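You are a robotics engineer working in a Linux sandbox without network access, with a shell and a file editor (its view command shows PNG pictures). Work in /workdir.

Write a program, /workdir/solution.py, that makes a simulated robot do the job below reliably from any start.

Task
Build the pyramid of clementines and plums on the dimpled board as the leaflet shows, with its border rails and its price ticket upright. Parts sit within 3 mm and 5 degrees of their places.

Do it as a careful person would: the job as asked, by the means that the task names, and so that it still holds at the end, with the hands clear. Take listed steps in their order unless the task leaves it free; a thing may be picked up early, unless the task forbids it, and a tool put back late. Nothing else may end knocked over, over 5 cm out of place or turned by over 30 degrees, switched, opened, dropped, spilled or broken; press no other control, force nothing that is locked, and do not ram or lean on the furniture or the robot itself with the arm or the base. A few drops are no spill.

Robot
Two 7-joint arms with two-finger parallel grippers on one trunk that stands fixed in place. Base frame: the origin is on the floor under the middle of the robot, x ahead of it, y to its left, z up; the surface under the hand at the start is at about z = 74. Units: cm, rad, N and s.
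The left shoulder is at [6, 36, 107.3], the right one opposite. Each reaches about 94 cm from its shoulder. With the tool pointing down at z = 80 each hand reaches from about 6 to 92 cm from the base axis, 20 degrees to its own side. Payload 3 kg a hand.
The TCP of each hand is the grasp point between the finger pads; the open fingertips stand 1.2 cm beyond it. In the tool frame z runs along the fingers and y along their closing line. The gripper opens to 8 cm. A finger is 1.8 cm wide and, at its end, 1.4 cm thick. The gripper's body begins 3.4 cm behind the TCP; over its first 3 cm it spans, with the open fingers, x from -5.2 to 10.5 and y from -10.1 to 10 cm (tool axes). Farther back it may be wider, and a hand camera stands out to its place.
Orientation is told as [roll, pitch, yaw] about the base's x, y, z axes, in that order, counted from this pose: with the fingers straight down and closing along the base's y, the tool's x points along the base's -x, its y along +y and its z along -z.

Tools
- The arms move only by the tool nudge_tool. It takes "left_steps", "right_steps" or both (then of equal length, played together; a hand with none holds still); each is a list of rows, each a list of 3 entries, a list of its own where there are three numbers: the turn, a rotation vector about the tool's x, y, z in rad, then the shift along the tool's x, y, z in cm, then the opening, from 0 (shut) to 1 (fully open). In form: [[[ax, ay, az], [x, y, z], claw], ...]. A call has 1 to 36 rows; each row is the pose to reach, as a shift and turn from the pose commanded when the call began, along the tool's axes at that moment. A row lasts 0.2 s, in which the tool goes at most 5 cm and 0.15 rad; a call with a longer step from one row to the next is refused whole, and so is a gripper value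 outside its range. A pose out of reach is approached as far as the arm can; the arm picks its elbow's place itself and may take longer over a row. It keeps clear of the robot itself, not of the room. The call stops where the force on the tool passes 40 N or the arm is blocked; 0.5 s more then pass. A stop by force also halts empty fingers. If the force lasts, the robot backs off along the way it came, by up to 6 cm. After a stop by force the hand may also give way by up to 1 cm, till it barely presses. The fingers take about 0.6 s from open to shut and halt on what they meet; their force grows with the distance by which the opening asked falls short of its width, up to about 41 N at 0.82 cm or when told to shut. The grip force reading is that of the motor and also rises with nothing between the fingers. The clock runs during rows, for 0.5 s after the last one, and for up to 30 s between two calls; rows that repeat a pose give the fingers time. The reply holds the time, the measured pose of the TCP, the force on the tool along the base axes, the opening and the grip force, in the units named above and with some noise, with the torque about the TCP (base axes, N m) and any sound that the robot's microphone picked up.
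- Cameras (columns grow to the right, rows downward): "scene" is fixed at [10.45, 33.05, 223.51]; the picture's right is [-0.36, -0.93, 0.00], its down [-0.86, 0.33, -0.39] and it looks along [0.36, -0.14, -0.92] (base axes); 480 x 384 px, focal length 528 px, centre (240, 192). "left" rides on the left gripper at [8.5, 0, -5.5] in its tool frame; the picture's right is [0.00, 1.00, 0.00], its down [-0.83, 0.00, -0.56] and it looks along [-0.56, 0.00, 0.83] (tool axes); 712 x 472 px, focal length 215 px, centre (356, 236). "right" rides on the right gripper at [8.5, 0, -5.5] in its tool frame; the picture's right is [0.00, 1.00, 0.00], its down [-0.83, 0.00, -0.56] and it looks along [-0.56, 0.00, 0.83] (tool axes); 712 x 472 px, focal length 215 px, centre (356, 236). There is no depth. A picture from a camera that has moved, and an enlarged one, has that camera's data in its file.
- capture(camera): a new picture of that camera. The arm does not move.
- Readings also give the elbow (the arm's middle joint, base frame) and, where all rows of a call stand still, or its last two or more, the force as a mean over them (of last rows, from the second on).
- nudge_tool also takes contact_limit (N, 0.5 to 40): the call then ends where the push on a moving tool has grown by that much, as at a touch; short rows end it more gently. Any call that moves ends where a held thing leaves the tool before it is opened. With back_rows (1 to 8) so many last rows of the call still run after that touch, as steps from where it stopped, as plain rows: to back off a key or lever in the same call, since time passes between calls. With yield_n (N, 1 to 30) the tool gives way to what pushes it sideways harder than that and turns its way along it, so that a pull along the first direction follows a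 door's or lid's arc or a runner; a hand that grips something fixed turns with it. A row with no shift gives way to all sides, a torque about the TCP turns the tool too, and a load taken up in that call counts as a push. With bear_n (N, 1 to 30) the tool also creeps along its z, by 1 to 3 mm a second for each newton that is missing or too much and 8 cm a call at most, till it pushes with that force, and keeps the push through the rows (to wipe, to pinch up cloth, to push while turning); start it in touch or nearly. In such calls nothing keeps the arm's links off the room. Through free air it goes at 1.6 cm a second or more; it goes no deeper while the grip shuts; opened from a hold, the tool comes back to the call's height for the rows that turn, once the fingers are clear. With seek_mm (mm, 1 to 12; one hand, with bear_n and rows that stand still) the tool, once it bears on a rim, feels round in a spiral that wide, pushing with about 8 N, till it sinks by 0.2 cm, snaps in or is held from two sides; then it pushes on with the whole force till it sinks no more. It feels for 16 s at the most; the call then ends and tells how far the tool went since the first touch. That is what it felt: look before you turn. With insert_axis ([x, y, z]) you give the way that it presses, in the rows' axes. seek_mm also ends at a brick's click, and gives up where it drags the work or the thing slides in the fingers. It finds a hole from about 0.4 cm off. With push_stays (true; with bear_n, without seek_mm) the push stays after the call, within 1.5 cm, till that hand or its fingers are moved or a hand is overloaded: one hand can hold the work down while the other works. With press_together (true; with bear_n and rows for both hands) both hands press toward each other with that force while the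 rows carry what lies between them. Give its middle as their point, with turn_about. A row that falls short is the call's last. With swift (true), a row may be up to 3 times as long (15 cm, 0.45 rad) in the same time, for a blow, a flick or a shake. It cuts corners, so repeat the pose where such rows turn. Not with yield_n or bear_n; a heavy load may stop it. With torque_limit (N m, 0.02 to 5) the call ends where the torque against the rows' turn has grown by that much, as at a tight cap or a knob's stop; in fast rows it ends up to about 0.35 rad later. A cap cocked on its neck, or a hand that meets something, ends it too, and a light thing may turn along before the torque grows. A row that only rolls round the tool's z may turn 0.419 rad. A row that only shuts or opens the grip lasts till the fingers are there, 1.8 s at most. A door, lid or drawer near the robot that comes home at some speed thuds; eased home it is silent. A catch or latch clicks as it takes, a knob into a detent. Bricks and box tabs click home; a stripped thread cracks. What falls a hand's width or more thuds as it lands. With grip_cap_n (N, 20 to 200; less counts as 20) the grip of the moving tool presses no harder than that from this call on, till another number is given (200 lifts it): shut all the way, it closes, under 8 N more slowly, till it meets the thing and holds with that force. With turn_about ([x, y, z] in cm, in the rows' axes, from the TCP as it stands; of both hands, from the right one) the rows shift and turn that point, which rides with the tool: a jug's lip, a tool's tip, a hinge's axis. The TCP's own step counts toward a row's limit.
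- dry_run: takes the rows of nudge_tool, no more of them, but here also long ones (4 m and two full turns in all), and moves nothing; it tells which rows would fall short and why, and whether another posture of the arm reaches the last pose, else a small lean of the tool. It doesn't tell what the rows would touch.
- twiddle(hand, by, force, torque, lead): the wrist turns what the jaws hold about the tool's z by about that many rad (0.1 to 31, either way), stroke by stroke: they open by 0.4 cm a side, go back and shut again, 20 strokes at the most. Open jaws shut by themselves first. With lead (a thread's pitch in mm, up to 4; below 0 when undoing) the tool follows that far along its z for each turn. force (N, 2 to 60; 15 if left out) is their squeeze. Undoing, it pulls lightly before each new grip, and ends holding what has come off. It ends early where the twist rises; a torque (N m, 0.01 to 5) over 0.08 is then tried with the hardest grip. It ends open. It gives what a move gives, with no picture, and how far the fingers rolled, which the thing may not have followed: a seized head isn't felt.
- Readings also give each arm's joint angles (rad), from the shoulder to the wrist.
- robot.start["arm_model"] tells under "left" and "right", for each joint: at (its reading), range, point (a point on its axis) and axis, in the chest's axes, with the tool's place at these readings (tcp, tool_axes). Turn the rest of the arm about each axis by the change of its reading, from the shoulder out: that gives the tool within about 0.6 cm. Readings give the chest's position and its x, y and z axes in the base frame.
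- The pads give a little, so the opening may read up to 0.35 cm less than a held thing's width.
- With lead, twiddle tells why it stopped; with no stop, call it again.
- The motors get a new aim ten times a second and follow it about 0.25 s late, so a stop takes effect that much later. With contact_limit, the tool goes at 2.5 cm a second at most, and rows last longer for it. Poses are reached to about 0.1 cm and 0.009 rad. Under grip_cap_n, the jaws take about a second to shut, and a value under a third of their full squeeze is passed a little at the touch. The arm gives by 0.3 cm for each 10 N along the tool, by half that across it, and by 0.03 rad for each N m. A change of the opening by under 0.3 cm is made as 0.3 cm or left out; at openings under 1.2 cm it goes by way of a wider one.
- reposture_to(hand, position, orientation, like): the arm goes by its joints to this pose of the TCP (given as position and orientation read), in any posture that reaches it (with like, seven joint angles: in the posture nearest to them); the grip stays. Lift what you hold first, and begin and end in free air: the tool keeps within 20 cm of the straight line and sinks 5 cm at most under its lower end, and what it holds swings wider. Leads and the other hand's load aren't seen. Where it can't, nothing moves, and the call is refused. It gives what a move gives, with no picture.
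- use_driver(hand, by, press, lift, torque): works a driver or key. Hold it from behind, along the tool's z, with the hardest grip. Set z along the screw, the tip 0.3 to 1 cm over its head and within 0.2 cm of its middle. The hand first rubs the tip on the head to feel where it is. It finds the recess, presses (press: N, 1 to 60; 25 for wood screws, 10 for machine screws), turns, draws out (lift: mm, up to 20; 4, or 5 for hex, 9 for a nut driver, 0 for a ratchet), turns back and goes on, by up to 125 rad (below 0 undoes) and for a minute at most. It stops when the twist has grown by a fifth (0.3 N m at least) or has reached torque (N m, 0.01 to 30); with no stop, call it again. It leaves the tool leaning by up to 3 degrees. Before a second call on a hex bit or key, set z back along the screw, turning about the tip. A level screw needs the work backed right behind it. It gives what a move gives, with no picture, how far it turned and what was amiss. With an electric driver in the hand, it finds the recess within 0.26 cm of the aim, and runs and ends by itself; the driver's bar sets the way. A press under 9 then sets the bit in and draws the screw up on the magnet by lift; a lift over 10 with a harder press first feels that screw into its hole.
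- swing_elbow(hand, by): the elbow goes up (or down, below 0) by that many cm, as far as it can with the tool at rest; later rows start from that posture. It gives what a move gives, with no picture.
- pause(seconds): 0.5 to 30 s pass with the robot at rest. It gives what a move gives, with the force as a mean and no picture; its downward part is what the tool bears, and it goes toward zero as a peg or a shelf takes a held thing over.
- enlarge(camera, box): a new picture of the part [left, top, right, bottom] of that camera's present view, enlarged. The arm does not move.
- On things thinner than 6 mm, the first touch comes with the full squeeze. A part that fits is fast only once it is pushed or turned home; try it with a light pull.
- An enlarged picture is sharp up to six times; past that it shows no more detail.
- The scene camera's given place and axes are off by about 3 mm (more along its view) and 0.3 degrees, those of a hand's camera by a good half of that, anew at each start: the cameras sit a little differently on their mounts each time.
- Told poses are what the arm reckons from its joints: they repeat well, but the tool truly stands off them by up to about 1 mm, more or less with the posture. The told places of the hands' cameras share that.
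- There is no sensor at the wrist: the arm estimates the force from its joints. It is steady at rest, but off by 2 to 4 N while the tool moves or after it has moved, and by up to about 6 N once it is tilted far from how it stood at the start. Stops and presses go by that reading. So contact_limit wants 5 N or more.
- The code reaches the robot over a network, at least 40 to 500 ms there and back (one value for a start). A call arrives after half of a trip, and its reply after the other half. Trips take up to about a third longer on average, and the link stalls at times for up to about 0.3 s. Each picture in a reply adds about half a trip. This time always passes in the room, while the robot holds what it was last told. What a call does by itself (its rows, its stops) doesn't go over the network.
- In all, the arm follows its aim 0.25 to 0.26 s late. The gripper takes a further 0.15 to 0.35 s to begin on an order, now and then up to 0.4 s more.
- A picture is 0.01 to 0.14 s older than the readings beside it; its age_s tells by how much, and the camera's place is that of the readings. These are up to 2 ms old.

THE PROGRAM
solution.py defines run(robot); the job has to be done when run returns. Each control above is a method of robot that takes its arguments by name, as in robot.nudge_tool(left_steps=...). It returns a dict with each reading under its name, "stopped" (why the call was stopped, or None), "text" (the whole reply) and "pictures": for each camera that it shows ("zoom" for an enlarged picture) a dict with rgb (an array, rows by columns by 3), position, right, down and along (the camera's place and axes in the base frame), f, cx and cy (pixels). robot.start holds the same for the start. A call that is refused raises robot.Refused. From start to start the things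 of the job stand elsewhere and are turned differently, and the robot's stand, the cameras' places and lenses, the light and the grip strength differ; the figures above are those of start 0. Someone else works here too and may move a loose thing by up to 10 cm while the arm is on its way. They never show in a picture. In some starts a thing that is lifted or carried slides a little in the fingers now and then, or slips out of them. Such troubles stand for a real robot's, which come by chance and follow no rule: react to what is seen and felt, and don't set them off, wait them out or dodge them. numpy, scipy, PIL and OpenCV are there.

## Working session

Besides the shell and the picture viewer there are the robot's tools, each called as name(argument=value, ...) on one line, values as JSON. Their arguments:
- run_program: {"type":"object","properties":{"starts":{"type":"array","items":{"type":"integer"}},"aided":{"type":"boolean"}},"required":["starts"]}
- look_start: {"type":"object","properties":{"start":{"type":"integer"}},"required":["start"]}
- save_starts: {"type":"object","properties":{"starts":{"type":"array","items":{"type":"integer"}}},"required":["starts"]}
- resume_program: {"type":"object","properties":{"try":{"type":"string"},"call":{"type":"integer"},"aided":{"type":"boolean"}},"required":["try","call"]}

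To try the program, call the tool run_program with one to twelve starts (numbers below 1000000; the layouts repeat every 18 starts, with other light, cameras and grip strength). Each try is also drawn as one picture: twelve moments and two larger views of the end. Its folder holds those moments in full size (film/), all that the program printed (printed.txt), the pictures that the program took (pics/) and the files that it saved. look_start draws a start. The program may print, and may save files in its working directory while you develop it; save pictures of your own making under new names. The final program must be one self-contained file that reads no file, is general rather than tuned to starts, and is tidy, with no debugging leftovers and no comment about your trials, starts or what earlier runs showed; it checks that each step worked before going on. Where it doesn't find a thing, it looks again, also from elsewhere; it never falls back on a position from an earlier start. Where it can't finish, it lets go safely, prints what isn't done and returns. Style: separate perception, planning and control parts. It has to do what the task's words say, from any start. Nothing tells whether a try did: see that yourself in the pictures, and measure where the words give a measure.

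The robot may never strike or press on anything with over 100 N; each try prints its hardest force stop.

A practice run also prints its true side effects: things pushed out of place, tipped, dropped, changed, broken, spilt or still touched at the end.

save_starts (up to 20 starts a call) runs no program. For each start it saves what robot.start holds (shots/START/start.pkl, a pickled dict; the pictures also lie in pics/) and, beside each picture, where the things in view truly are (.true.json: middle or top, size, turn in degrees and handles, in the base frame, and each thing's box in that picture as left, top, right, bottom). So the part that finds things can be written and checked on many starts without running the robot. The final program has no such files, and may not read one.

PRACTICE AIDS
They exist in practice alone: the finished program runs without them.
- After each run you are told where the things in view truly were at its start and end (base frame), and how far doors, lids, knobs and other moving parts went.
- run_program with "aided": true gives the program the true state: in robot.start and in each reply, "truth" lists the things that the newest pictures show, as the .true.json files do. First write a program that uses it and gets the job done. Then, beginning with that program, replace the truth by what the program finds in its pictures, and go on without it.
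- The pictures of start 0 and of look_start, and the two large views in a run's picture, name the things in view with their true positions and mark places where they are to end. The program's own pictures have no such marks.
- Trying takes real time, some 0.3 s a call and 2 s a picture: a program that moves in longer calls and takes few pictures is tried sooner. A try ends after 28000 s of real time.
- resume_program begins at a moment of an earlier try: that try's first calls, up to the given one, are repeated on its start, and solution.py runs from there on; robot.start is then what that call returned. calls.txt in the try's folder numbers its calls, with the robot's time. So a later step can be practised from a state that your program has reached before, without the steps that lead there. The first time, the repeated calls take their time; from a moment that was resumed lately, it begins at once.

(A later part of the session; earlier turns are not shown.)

run_program(starts=[341,342,343,344,345,346,347,348,349,350,351,352])

```text
start 341: the program ran to its end; ended at 795 s after 387 calls; force stops 0; side effects: none; picture: runs/063_start341/film.png
truly, at the start (base frame, cm): dimpled display board middle [39.1, 0.8, 76.7], turned -178.0 degrees; green border rail middle [29.5, -30.9, 75.4], turned -88.0 degrees; green border rail middle [36.5, -28.5, 75.4], turned -88.0 degrees; white border rail middle [41.8, -34.6, 75.4], turned 94.0 degrees; white border rail middle [47.9, -32.4, 75.4], turned -91.0 degrees; clementine middle [38.0, 39.7, 77.1], turned -159.0 degrees; clementine middle [38.3, 32.9, 77.1], turned -158.0 degrees; clementine middle [33.8, 53.6, 76.4], turned 19.0 degrees; clementine middle [27.6, 24.1, 76.4], turned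 57.0 degrees; clementine middle [44.8, 39.9, 77.1], turned -69.0 degrees; clementine middle [47.8, 47.5, 76.4], turned 0.0 degrees; clementine middle [28.5, 35.0, 76.4], turned -118.0 degrees; clementine middle [66.5, 28.7, 76.4], turned 92.0 degrees; clementine middle [66.3, 44.2, 76.4], turned -115.0 degrees; clementine middle [51.9, 33.4, 77.1], turned -88.0 degrees; plum middle [55.1, -20.9, 77.1], turned 143.0 degrees
truly, at the end (base frame, cm): dimpled display board middle [39.1, 0.8, 76.7], turned -178.0 degrees; green border rail middle [38.8, 8.9, 77.6], turned -178.0 degrees; green border rail middle [39.6, -9.9, 77.6], turned -178.0 degrees; white border rail middle [29.8, -0.9, 77.6], turned 93.0 degrees; white border rail middle [48.6, 0.0, 77.6], turned -88.0 degrees; clementine middle [33.9, -6.4, 78.3], turned 118.0 degrees; clementine middle [38.9, 5.1, 78.3], turned 174.0 degrees; clementine middle [45.0, -5.9, 78.3], turned 17.0 degrees; clementine middle [33.5, -0.8, 78.3], turned 82.0 degrees; clementine middle [44.9, -0.2, 78.3], turned -38.0 degrees; clementine middle [39.1, -0.5, 78.3], turned 20.0 degrees; clementine middle [33.3, 4.8, 78.3], turned 119.0 degrees; clementine middle [39.1, -0.4, 84.3], turned 71.0 degrees; clementine middle [44.6, 5.4, 78.3], turned -137.0 degrees; clementine middle [39.5, -6.0, 78.3], turned -83.0 degrees; plum middle [36.2, 2.1, 81.2], turned 147.0 degrees
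The pyramid is built.

start 342: the program ran to its end; ended at 751 s after 367 calls; force stops 0; side effects: none; picture: runs/063_start342/film.png
truly, at the start (base frame, cm): dimpled display board middle [62.3, 8.2, 76.7], turned -93.0 degrees; green border rail middle [51.6, -25.6, 75.4], turned -84.0 degrees; green border rail middle [57.9, -22.1, 75.4], turned -88.0 degrees; white border rail middle [62.2, -21.4, 75.4], turned -89.0 degrees; white border rail middle [66.4, -21.7, 75.4], turned -90.0 degrees; clementine middle [57.0, 46.2, 77.1], turned -161.0 degrees; clementine middle [57.0, 39.4, 77.1], turned -160.0 degrees; clementine middle [48.3, 40.0, 76.4], turned 46.0 degrees; clementine middle [48.5, 27.6, 76.4], turned -134.0 degrees; clementine middle [63.8, 46.2, 77.1], turned -71.0 degrees; clementine middle [48.9, 48.0, 76.4], turned 1.0 degrees; clementine middle [63.7, 32.6, 77.1], turned 57.0 degrees; clementine middle [63.8, 25.8, 77.1], turned -74.0 degrees; clementine middle [71.9, 56.8, 76.4], turned -7.0 degrees; clementine middle [89.5, 33.1, 76.4], turned 53.0 degrees; plum middle [85.9, -21.3, 76.4], turned -134.0 degrees
truly, at the end (base frame, cm): dimpled display board middle [60.2, 8.2, 76.7], turned -92.0 degrees; green border rail middle [52.0, 8.5, 77.6], turned -92.0 degrees; green border rail middle [70.9, 7.8, 77.6], turned -92.0 degrees; white border rail middle [61.1, -1.2, 77.6], turned -2.0 degrees; white border rail middle [61.8, 17.6, 77.6], turned 178.0 degrees; clementine middle [56.1, 14.0, 78.3], turned -168.0 degrees; clementine middle [67.1, 8.0, 78.3], turned -103.0 degrees; clementine middle [55.6, 2.8, 78.4], turned -40.0 degrees; clementine middle [61.3, 2.4, 78.3], turned 164.0 degrees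; clementine middle [61.5, 8.3, 78.3], turned -76.0 degrees; clementine middle [66.8, 2.4, 78.3], turned 0.0 degrees; clementine middle [61.7, 13.8, 78.3], turned 54.0 degrees; clementine middle [55.9, 8.4, 78.3], turned -44.0 degrees; clementine middle [67.3, 13.5, 78.3], turned -8.0 degrees; clementine middle [61.5, 8.3, 84.3], turned 31.0 degrees; plum middle [64.4, 11.0, 81.3], turned -142.0 degrees
The pyramid is built.

start 343: the program ran to its end; ended at 913 s after 402 calls; force stops 0; side effects: none; picture: runs/063_start343/film.png
truly, at the start (base frame, cm): dimpled display board middle [60.7, 14.2, 76.7], turned 1.0 degrees; green border rail middle [52.0, -18.1, 75.4], turned -96.0 degrees; green border rail middle [57.6, -11.6, 75.4], turned -95.0 degrees; white border rail middle [62.8, -13.7, 75.4], turned -94.0 degrees; white border rail middle [67.9, -12.7, 75.4], turned -92.0 degrees; clementine middle [56.5, 69.4, 76.4], turned 101.0 degrees; clementine middle [49.1, 57.8, 76.4], turned -118.0 degrees; clementine middle [58.4, 40.9, 77.1], turned 96.0 degrees; clementine middle [58.5, 34.1, 77.1], turned 14.0 degrees; clementine middle [64.8, 54.7, 77.1], turned -70.0 degrees; clementine middle [64.9, 47.9, 77.1], turned 50.0 degrees; clementine middle [65.1, 41.1, 77.1], turned 58.0 degrees; clementine middle [86.2, 59.1, 76.4], turned -96.0 degrees; clementine middle [63.9, 66.8, 76.4], turned 171.0 degrees; clementine middle [48.5, 34.5, 76.4], turned -6.0 degrees; plum middle [76.3, -8.0, 77.1], turned 143.0 degrees
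truly, at the end (base frame, cm): dimpled display board middle [60.8, 14.2, 76.7], turned 1.0 degrees; green border rail middle [60.9, 6.1, 77.6], turned -179.0 degrees; green border rail middle [60.5, 24.9, 77.6], turned -179.0 degrees; white border rail middle [51.4, 15.3, 77.6], turned -89.0 degrees; white border rail middle [70.1, 15.6, 77.6], turned -89.0 degrees; clementine middle [66.5, 10.0, 78.4], turned 91.0 degrees; clementine middle [60.8, 15.5, 78.3], turned -117.0 degrees; clementine middle [60.8, 9.9, 78.3], turned 67.0 degrees; clementine middle [55.1, 15.4, 78.3], turned -17.0 degrees; clementine middle [55.3, 9.8, 78.3], turned -67.0 degrees; clementine middle [55.0, 21.0, 78.3], turned 51.0 degrees; clementine middle [66.4, 15.6, 78.3], turned 118.0 degrees; clementine middle [86.2, 59.1, 76.4], turned -96.0 degrees; clementine middle [66.2, 21.2, 78.3], turned 174.0 degrees; clementine middle [60.7, 21.1, 78.3], turned -95.0 degrees; plum middle [57.9, 18.2, 81.3], turned 125.0 degrees
Not finished: the clementine could not be put in its place.  Still to be placed: clementine, ticket.

start 344: the program ran to its end; ended at 890 s after 366 calls; force stops 0; side effects: none; picture: runs/063_start344/film.png
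truly, at the start (base frame, cm): dimpled display board middle [53.3, 8.1, 76.7], turned -92.0 degrees; green border rail middle [38.8, -16.0, 75.4], turned -89.0 degrees; green border rail middle [47.6, -37.1, 75.4], turned -172.0 degrees; white border rail middle [43.1, -15.7, 75.4], turned -94.0 degrees; white border rail middle [50.7, -22.0, 75.4], turned -97.0 degrees; clementine middle [39.5, 53.1, 76.4], turned 146.0 degrees; clementine middle [79.4, 48.2, 76.4], turned 79.0 degrees; clementine middle [48.9, 36.4, 77.1], turned 96.0 degrees; clementine middle [40.0, 28.2, 76.4], turned -37.0 degrees; clementine middle [55.3, 50.1, 77.1], turned -69.0 degrees; clementine middle [55.8, 64.3, 76.4], turned 164.0 degrees; clementine middle [55.5, 36.5, 77.1], turned 58.0 degrees; clementine middle [55.7, 29.7, 77.1], turned -73.0 degrees; clementine middle [74.1, 60.8, 76.4], turned -90.0 degrees; clementine middle [62.2, 43.5, 77.1], turned -89.0 degrees; plum middle [65.3, -9.8, 77.1], turned 145.0 degrees
truly, at the end (base frame, cm): dimpled display board middle [49.9, 8.1, 76.7], turned -92.0 degrees; green border rail middle [60.6, 7.8, 77.6], turned -92.0 degrees; green border rail middle [41.8, 8.3, 77.6], turned -92.0 degrees; white border rail middle [50.9, -1.3, 77.6], turned 178.0 degrees; white border rail middle [51.5, 17.4, 77.6], turned 178.0 degrees; clementine middle [51.2, 8.1, 78.3], turned 145.0 degrees; clementine middle [51.2, 8.1, 84.2], turned 80.0 degrees; clementine middle [51.4, 13.7, 78.3], turned 65.0 degrees; clementine middle [45.6, 8.3, 78.3], turned -39.0 degrees; clementine middle [45.8, 13.9, 78.3], turned -77.0 degrees; clementine middle [57.0, 13.5, 78.3], turned 142.0 degrees; clementine middle [56.9, 7.9, 78.3], turned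 116.0 degrees; clementine middle [51.1, 2.5, 78.3], turned -104.0 degrees; clementine middle [56.7, 2.3, 78.3], turned -97.0 degrees; clementine middle [45.5, 2.6, 78.3], turned -120.0 degrees; plum middle [48.4, 5.4, 81.3], turned 145.0 degrees
The pyramid is built.

start 345: the program ran to its end; ended at 786 s after 367 calls; force stops 0; side effects: none; picture: runs/063_start345/film.png
truly, at the start (base frame, cm): dimpled display board middle [62.0, 5.3, 76.7], turned 87.0 degrees; green border rail middle [52.1, -20.8, 75.4], turned -96.0 degrees; green border rail middle [57.6, -20.6, 75.4], turned -91.0 degrees; white border rail middle [61.7, -22.4, 75.4], turned -90.0 degrees; white border rail middle [67.0, -21.0, 75.4], turned -92.0 degrees; clementine middle [57.0, 46.3, 77.1], turned -161.0 degrees; clementine middle [47.9, 27.7, 76.4], turned -81.0 degrees; clementine middle [57.0, 32.6, 77.1], turned 95.0 degrees; clementine middle [57.0, 25.8, 77.1], turned 13.0 degrees; clementine middle [61.5, 57.1, 76.4], turned 157.0 degrees; clementine middle [51.0, 56.2, 76.4], turned 89.0 degrees; clementine middle [63.7, 32.6, 77.1], turned 57.0 degrees; clementine middle [86.9, 41.3, 76.4], turned 160.0 degrees; clementine middle [48.7, 45.8, 76.4], turned 0.0 degrees; clementine middle [70.6, 39.5, 77.1], turned -90.0 degrees; plum middle [85.3, -38.0, 76.4], turned -163.0 degrees
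truly, at the end (base frame, cm): dimpled display board middle [60.1, 5.4, 76.7], turned 87.0 degrees; green border rail middle [49.4, 6.0, 77.6], turned -93.0 degrees; green border rail middle [68.2, 5.0, 77.6], turned -93.0 degrees; white border rail middle [58.3, -3.9, 77.6], turned -3.0 degrees; white border rail middle [59.3, 14.9, 77.6], turned -3.0 degrees; clementine middle [58.9, 5.5, 78.3], turned -163.0 degrees; clementine middle [58.5, -0.1, 78.3], turned -144.0 degrees; clementine middle [59.1, 11.2, 78.3], turned 62.0 degrees; clementine middle [53.2, 5.9, 78.3], turned 40.0 degrees; clementine middle [64.7, 10.8, 78.3], turned 161.0 degrees; clementine middle [58.8, 5.5, 84.3], turned 88.0 degrees; clementine middle [64.4, 5.2, 78.3], turned 114.0 degrees; clementine middle [64.1, -0.4, 78.3], turned -156.0 degrees; clementine middle [53.6, 11.4, 78.3], turned -2.0 degrees; clementine middle [53.0, 0.2, 78.3], turned -122.0 degrees; plum middle [61.4, 2.5, 81.3], turned -180.0 degrees
The pyramid is built.

start 346: the program ran to its end; ended at 829 s after 371 calls; force stops 0; side effects: none; picture: runs/063_start346/film.png
truly, at the start (base frame, cm): dimpled display board middle [61.7, 8.1, 76.7], turned -97.0 degrees; green border rail middle [49.4, -23.6, 75.4], turned -91.0 degrees; green border rail middle [53.8, -27.0, 75.4], turned -90.0 degrees; white border rail middle [59.2, -24.0, 75.4], turned -91.0 degrees; white border rail middle [59.0, -8.8, 75.4], turned -171.0 degrees; clementine middle [82.0, 56.6, 76.4], turned 168.0 degrees; clementine middle [52.5, 56.9, 76.4], turned -110.0 degrees; clementine middle [57.0, 32.6, 77.1], turned 95.0 degrees; clementine middle [57.0, 25.8, 77.1], turned 13.0 degrees;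 clementine middle [46.9, 44.3, 76.4], turned -150.0 degrees; clementine middle [88.6, 37.2, 76.4], turned 96.0 degrees; clementine middle [47.1, 36.0, 76.4], turned 138.0 degrees; clementine middle [63.8, 25.8, 77.1], turned -74.0 degrees; clementine middle [66.1, 57.8, 76.4], turned 163.0 degrees; clementine middle [49.7, 26.9, 76.4], turned 55.0 degrees; plum middle [87.5, -21.3, 76.4], turned 80.0 degrees
truly, at the end (base frame, cm): dimpled display board middle [60.1, 8.2, 76.7], turned -97.0 degrees; green border rail middle [70.7, 7.0, 77.6], turned -96.0 degrees; green border rail middle [52.0, 9.1, 77.6], turned -97.0 degrees; white border rail middle [62.5, 17.3, 77.6], turned 173.0 degrees; white border rail middle [60.3, -1.3, 77.6], turned 173.0 degrees; clementine middle [67.6, 12.9, 78.3], turned 158.0 degrees; clementine middle [61.5, 8.0, 78.3], turned -116.0 degrees; clementine middle [66.9, 7.4, 78.3], turned 149.0 degrees; clementine middle [55.8, 8.7, 78.3], turned 40.0 degrees; clementine middle [56.5, 14.3, 78.3], turned -72.0 degrees; clementine middle [61.4, 8.0, 84.2], turned 70.0 degrees; clementine middle [55.2, 3.1, 78.3], turned 119.0 degrees; clementine middle [60.7, 2.4, 78.3], turned -140.0 degrees; clementine middle [66.3, 1.6, 78.4], turned 145.0 degrees; clementine middle [62.0, 13.6, 78.3], turned 47.0 degrees; plum middle [64.5, 10.5, 81.3], turned 81.0 degrees
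The pyramid is built.

start 347: the program ran to its end; ended at 20 s after 12 calls; force stops 0; side effects: none; picture: runs/063_start347/film.png
truly, at the start (base frame, cm): dimpled display board middle [69.5, -8.2, 76.7], turned -91.0 degrees; green border rail middle [54.5, -33.6, 75.4], turned -86.0 degrees; green border rail middle [67.7, -32.9, 75.4], turned 96.0 degrees; white border rail middle [53.3, -10.1, 75.4], turned -92.0 degrees; white border rail middle [72.4, -33.0, 75.4], turned -90.0 degrees; clementine middle [60.4, 48.7, 76.4], turned -157.0 degrees; clementine middle [83.6, 43.9, 76.4], turned -67.0 degrees; clementine middle [62.6, 21.3, 77.1], turned 92.0 degrees; clementine middle [54.3, 33.6, 76.4], turned 7.0 degrees; clementine middle [70.6, 45.5, 76.4], turned 172.0 degrees; clementine middle [69.6, 27.8, 77.1], turned 46.0 degrees; clementine middle [69.2, 21.0, 77.1], turned 54.0 degrees; clementine middle [54.0, 16.9, 76.4], turned 121.0 degrees; clementine middle [76.7, 34.3, 77.1], turned -75.0 degrees; clementine middle [92.8, 32.9, 76.4], turned 143.0 degrees; plum middle [79.1, -25.5, 77.1], turned 146.0 degrees
truly, at the end (base frame, cm): dimpled display board middle [69.5, -8.2, 76.7], turned -91.0 degrees; green border rail middle [54.5, -33.6, 75.4], turned -86.0 degrees; green border rail middle [67.7, -32.9, 75.4], turned 96.0 degrees; white border rail middle [53.3, -10.1, 75.4], turned -92.0 degrees; white border rail middle [72.4, -33.0, 75.4], turned -90.0 degrees; clementine middle [60.4, 48.7, 76.4], turned -157.0 degrees; clementine middle [83.6, 43.9, 76.4], turned -67.0 degrees; clementine middle [62.6, 21.3, 77.1], turned 92.0 degrees; clementine middle [54.3, 33.6, 76.4], turned 7.0 degrees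; clementine middle [70.6, 45.5, 76.4], turned 172.0 degrees; clementine middle [69.6, 27.8, 77.1], turned 46.0 degrees; clementine middle [69.2, 21.0, 77.1], turned 54.0 degrees; clementine middle [54.0, 16.9, 76.4], turned 121.0 degrees; clementine middle [76.7, 34.3, 77.1], turned -75.0 degrees; clementine middle [92.8, 32.9, 76.4], turned 143.0 degrees; plum middle [79.1, -25.5, 77.1], turned 146.0 degrees
Not finished: the table and the leaflet were not found.  Still to be placed: green rail, green rail, white rail, white rail, clementine, clementine, clementine, clementine, clementine, clementine, clementine, clementine, clementine, plum, plum, plum, plum, clementine, ticket.

start 348: the program ran to its end; ended at 870 s after 371 calls; force stops 0; side effects: none; picture: runs/063_start348/film.png
truly, at the start (base frame, cm): dimpled display board middle [52.1, 9.5, 76.7], turned -75.0 degrees; green border rail middle [42.9, -20.6, 75.4], turned -87.0 degrees; green border rail middle [47.0, -18.0, 75.4], turned -90.0 degrees; white border rail middle [51.8, -19.8, 75.4], turned -91.0 degrees; white border rail middle [56.4, -21.8, 75.4], turned -86.0 degrees; clementine middle [55.9, 62.1, 76.4], turned 50.0 degrees; clementine middle [38.9, 36.5, 76.4], turned 111.0 degrees; clementine middle [47.0, 37.6, 77.1], turned 95.0 degrees; clementine middle [47.0, 30.8, 77.1], turned 13.0 degrees; clementine middle [53.7, 51.2, 77.1], turned -71.0 degrees; clementine middle [38.7, 44.6, 76.4], turned 39.0 degrees; clementine middle [53.7, 37.6, 77.1], turned 57.0 degrees; clementine middle [53.8, 30.8, 77.1], turned -74.0 degrees; clementine middle [76.1, 49.8, 76.4], turned -172.0 degrees; clementine middle [76.2, 38.6, 76.4], turned -165.0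 degrees; plum middle [65.3, -9.8, 77.1], turned 145.0 degrees
truly, at the end (base frame, cm): dimpled display board middle [50.9, 9.4, 76.7], turned -75.0 degrees; green border rail middle [61.2, 12.2, 77.6], turned -75.0 degrees; green border rail middle [43.0, 7.4, 77.6], turned -75.0 degrees; white border rail middle [54.6, 0.8, 77.6], turned -164.0 degrees; white border rail middle [49.7, 18.8, 77.6], turned -165.0 degrees; clementine middle [59.0, 5.8, 78.3], turned 73.0 degrees; clementine middle [45.2, 13.8, 78.3], turned 24.0 degrees; clementine middle [57.6, 11.3, 78.4], turned 154.0 degrees; clementine middle [46.7, 8.3, 78.3], turned 58.0 degrees; clementine middle [52.1, 9.9, 78.3], turned -70.0 degrees; clementine middle [48.1, 2.8, 78.3], turned 37.0 degrees; clementine middle [53.5, 4.3, 78.3], turned 43.0 degrees; clementine middle [50.6, 15.2, 78.4], turned -178.0 degrees; clementine middle [56.1, 16.7, 78.3], turned 165.0 degrees; clementine middle [52.1, 9.8, 84.2], turned -179.0 degrees; plum middle [48.6, 11.8, 81.4], turned 159.0 degrees
The pyramid is built.

start 349: the program ran to its end; ended at 329 s after 161 calls; force stops 0; side effects: none; picture: runs/063_start349/film.png
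truly, at the start (base frame, cm): dimpled display board middle [47.0, -2.5, 76.7], turned -95.0 degrees; green border rail middle [36.4, -30.3, 75.4], turned -91.0 degrees; green border rail middle [41.8, -28.9, 75.4], turned -82.0 degrees; white border rail middle [47.7, -31.1, 75.4], turned -87.0 degrees; white border rail middle [53.1, -29.2, 75.4], turned -84.0 degrees; clementine middle [34.1, 19.1, 76.4], turned 123.0 degrees; clementine middle [42.0, 34.4, 77.1], turned -160.0 degrees; clementine middle [32.3, 36.7, 76.4], turned 117.0 degrees; clementine middle [42.0, 20.8, 77.1], turned 13.0 degrees; clementine middle [74.0, 30.8, 76.4], turned -20.0 degrees; clementine middle [53.6, 51.0, 76.4], turned -107.0 degrees; clementine middle [34.5, 44.7, 76.4], turned 48.0 degrees; clementine middle [48.8, 20.8, 77.1], turned -74.0 degrees; clementine middle [41.8, 50.2, 76.4], turned -157.0 degrees; clementine middle [73.1, 43.7, 76.4], turned 46.0 degrees; plum middle [60.3, -19.9, 77.1], turned 145.0 degrees
truly, at the end (base frame, cm): dimpled display board middle [45.1, -2.6, 76.7], turned -95.0 degrees; green border rail middle [55.7, -3.5, 77.6], turned 85.0 degrees; green border rail middle [37.0, -2.0, 77.6], turned 85.0 degrees; white border rail middle [45.6, -12.0, 77.6], turned -5.0 degrees; white border rail middle [52.5, -25.5, 75.0], turned -81.0 degrees; clementine middle [34.1, 19.1, 76.4], turned 123.0 degrees; clementine middle [42.0, 34.4, 77.1], turned -160.0 degrees; clementine middle [32.3, 36.7, 76.4], turned 117.0 degrees; clementine middle [42.0, 20.8, 77.1], turned 13.0 degrees; clementine middle [74.0, 30.8, 76.4], turned -20.0 degrees; clementine middle [53.6, 51.0, 76.4], turned -107.0 degrees; clementine middle [34.5, 44.7,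 76.4], turned 48.0 degrees; clementine middle [48.8, 20.8, 77.1], turned -74.0 degrees; clementine middle [41.8, 50.2, 76.4], turned -157.0 degrees; clementine middle [73.1, 43.7, 76.4], turned 46.0 degrees; plum middle [60.4, -19.8, 77.1], turned 143.0 degrees
Not finished: the white rail could not be put in its place.  Still to be placed: white rail, clementine, clementine, clementine, clementine, clementine, clementine, clementine, clementine, clementine, plum, plum, plum, plum, clementine, ticket.

start 350: the program ran to its end; ended at 714 s after 363 calls; force stops 0; side effects: none; picture: runs/063_start350/film.png
truly, at the start (base frame, cm): dimpled display board middle [56.6, -5.2, 76.7], turned 93.0 degrees; green border rail middle [46.0, -42.9, 75.4], turned -77.0 degrees; green border rail middle [52.6, -33.8, 75.4], turned -87.0 degrees; white border rail middle [57.5, -32.0, 75.4], turned -89.0 degrees; white border rail middle [62.4, -33.0, 75.4], turned -90.0 degrees; clementine middle [44.0, 37.8, 76.4], turned -180.0 degrees; clementine middle [52.4, 29.0, 77.1], turned -159.0 degrees; clementine middle [52.6, 22.2, 77.1], turned 96.0 degrees; clementine middle [41.8, 10.6, 76.4], turned 2.0 degrees; clementine middle [51.9, 46.7, 76.4], turned 58.0 degrees; clementine middle [65.7, 47.3, 76.4], turned 99.0 degrees; clementine middle [42.9, 20.7, 76.4], turned 141.0 degrees; clementine middle [59.4, 15.5, 77.1], turned -73.0 degrees; clementine middle [83.0, 32.4, 76.4], turned 6.0 degrees; clementine middle [65.9, 29.3, 77.1], turned -89.0 degrees; plum middle [68.5, -23.9, 77.1], turned 146.0 degrees
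truly, at the end (base frame, cm): dimpled display board middle [55.5, -5.3, 76.7], turned 93.0 degrees; green border rail middle [63.6, -5.0, 77.6], turned -87.0 degrees; green border rail middle [44.9, -5.9, 77.6], turned -87.0 degrees; white border rail middle [53.8, 4.0, 77.6], turned -177.0 degrees; white border rail middle [54.6, -14.8, 77.6], turned -177.0 degrees; clementine middle [54.2, -5.4, 78.3], turned -176.0 degrees; clementine middle [48.4, 0.0, 78.3], turned -95.0 degrees; clementine middle [54.5, -11.1, 78.3], turned 99.0 degrees; clementine middle [48.5, -5.7, 78.4], turned 5.0 degrees; clementine middle [60.1, -10.8, 78.3], turned 60.0 degrees; clementine middle [54.1, -5.4, 84.3], turned 56.0 degrees; clementine middle [59.9, -5.1, 78.3], turned -155.0 degrees; clementine middle [54.0, 0.1, 78.3], turned -128.0 degrees; clementine middle [59.6, 0.5, 78.4], turned -39.0 degrees; clementine middle [48.8, -11.2, 78.3], turned -179.0 degrees; plum middle [51.2, -2.7, 81.3], turned 145.0 degrees
The pyramid is built.

start 351: the program ran to its end; ended at 811 s after 399 calls; force stops 0; side effects: none; picture: runs/063_start351/film.png
truly, at the start (base frame, cm): dimpled display board middle [53.6, 8.1, 76.7], turned -94.0 degrees; green border rail middle [41.2, -20.3, 75.4], turned -80.0 degrees; green border rail middle [47.9, -19.8, 75.4], turned -90.0 degrees; white border rail middle [52.9, -16.9, 75.4], turned -93.0 degrees; white border rail middle [57.4, -18.0, 75.4], turned -90.0 degrees; clementine middle [47.4, 49.1, 77.1], turned -157.0 degrees; clementine middle [78.9, 52.9, 76.4], turned 58.0 degrees; clementine middle [48.2, 35.5, 77.1], turned 98.0 degrees; clementine middle [48.5, 28.7, 77.1], turned 16.0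 degrees; clementine middle [54.1, 49.5, 77.1], turned -67.0 degrees; clementine middle [60.7, 62.6, 76.4], turned 112.0 degrees; clementine middle [54.9, 35.9, 77.1], turned 60.0 degrees; clementine middle [39.0, 25.9, 76.4], turned 10.0 degrees; clementine middle [43.2, 59.5, 76.4], turned -75.0 degrees; clementine middle [39.2, 43.4, 76.4], turned 35.0 degrees; plum middle [65.3, -9.8, 77.1], turned 145.0 degrees
truly, at the end (base frame, cm): dimpled display board middle [50.0, 8.0, 76.7], turned -94.0 degrees; green border rail middle [41.9, 8.5, 77.6], turned -94.0 degrees; green border rail middle [60.7, 7.2, 77.6], turned -94.0 degrees; white border rail middle [50.6, -1.5, 77.6], turned -4.0 degrees; white border rail middle [52.0, 17.3, 77.6], turned -4.0 degrees; clementine middle [46.0, 13.9, 78.3], turned -77.0 degrees; clementine middle [56.5, 1.7, 78.3], turned 92.0 degrees; clementine middle [51.7, 13.5, 78.3], turned 64.0 degrees; clementine middle [50.9, 2.3, 78.3], turned -19.0 degrees; clementine middle [51.3, 7.9, 78.3], turned -72.0 degrees; clementine middle [51.2, 7.8, 84.2], turned 47.0 degrees; clementine middle [56.9, 7.4, 78.3], turned 117.0 degrees; clementine middle [45.6, 8.3, 78.3], turned 8.0 degrees; clementine middle [57.3, 13.2, 78.3], turned -81.0 degrees; clementine middle [45.3, 2.7, 78.3], turned 2.0 degrees; plum middle [48.3, 5.3, 81.3], turned 142.0 degrees
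The pyramid is built.

start 352: the program ran to its end; ended at 781 s after 351 calls; force stops 0; side effects: none; picture: runs/063_start352/film.png
truly, at the start (base frame, cm): dimpled display board middle [53.1, 8.0, 76.7], turned -90.0 degrees; green border rail middle [42.4, -16.9, 75.4], turned -90.0 degrees; green border rail middle [47.0, -23.9, 75.4], turned -87.0 degrees; white border rail middle [52.0, -23.3, 75.4], turned -90.0 degrees; white border rail middle [57.3, -22.5, 75.4], turned -85.0 degrees; clementine middle [46.5, 59.5, 76.4], turned 161.0 degrees; clementine middle [77.5, 42.2, 76.4], turned -142.0 degrees; clementine middle [47.0, 32.6, 77.1], turned 95.0 degrees; clementine middle [47.0, 25.8, 77.1], turned 13.0 degrees; clementine middle [53.7, 46.2, 77.1], turned -71.0 degrees; clementine middle [39.3, 49.1, 76.4], turned 21.0 degrees; clementine middle [38.0, 32.4, 76.4], turned 57.0 degrees; clementine middle [53.8, 25.8, 77.1], turned -74.0 degrees; clementine middle [70.2, 54.3, 76.4], turned 19.0 degrees; clementine middle [60.6, 39.5, 77.1], turned -90.0 degrees; plum middle [65.3, -14.8, 77.1], turned 145.0 degrees
truly, at the end (base frame, cm): dimpled display board middle [50.1, 8.1, 76.7], turned -89.0 degrees; green border rail middle [60.7, 8.1, 77.6], turned -89.0 degrees; green border rail middle [41.9, 8.0, 77.6], turned -90.0 degrees; white border rail middle [51.5, -1.3, 77.6], turned -180.0 degrees; white border rail middle [51.2, 17.5, 77.6], turned 1.0 degrees; clementine middle [51.4, 8.1, 84.2], turned 86.0 degrees; clementine middle [57.0, 13.8, 78.3], turned 167.0 degrees; clementine middle [51.3, 2.3, 78.3], turned 96.0 degrees; clementine middle [45.7, 8.0, 78.3], turned 41.0 degrees; clementine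 middle [45.8, 2.5, 78.3], turned -71.0 degrees; clementine middle [51.3, 8.1, 78.3], turned 23.0 degrees; clementine middle [57.0, 8.1, 78.3], turned 122.0 degrees; clementine middle [51.3, 13.6, 78.3], turned -133.0 degrees; clementine middle [57.0, 2.3, 78.4], turned 25.0 degrees; clementine middle [45.7, 13.7, 78.3], turned -30.0 degrees; plum middle [48.4, 10.9, 81.4], turned 147.0 degrees
The pyramid is built.
```

```bash
cd /workdir && md5sum solution.py && ls runs | tail -20 && wc -l src/*.py && cat runs/063_start347/printed.txt && cat runs/063_start347/calls.txt && ls runs/063_start347/pics
```

```text
5e342a6495544a487856d534db716fa6  solution.py
060_start336
061_start0
061_start10
061_start13
061_start2
061_start5
061_start7
062_start336
063_start341
063_start342
063_start343
063_start344
063_start345
063_start346
063_start347
063_start348
063_start349
063_start350
063_start351
063_start352
   294 src/a_model.py
   364 src/b_vision.py
   315 src/c_search.py
   205 src/d_scene.py
   502 src/e_plan.py
   100 src/f_control.py
   533 src/g_task.py
  2313 total
Not finished: the table and the leaflet were not found.  Still to be placed: green rail, green rail, white rail, white rail, clementine, clementine, clementine, clementine, clementine, clementine, clementine, clementine, clementine, plum, plum, plum, plum, clementine, ticket.
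1 3.0 s nudge_tool
2 3.1 s capture
3 6.7 s nudge_tool
4 6.8 s capture
5 10.0 s nudge_tool
6 10.1 s capture
7 12.5 s nudge_tool
8 12.6 s capture
9 16.6 s nudge_tool
10 16.8 s capture
11 19.6 s nudge_tool
12 19.8 s capture
000_left.json
000_left.png
000_right.json
000_right.png
000_scene.json
000_scene.png
002_left.json
002_left.png
005_right.json
005_right.png
007_left.json
007_left.png
010_right.json
010_right.png
012_left.json
012_left.png
015_right.json
015_right.png
```

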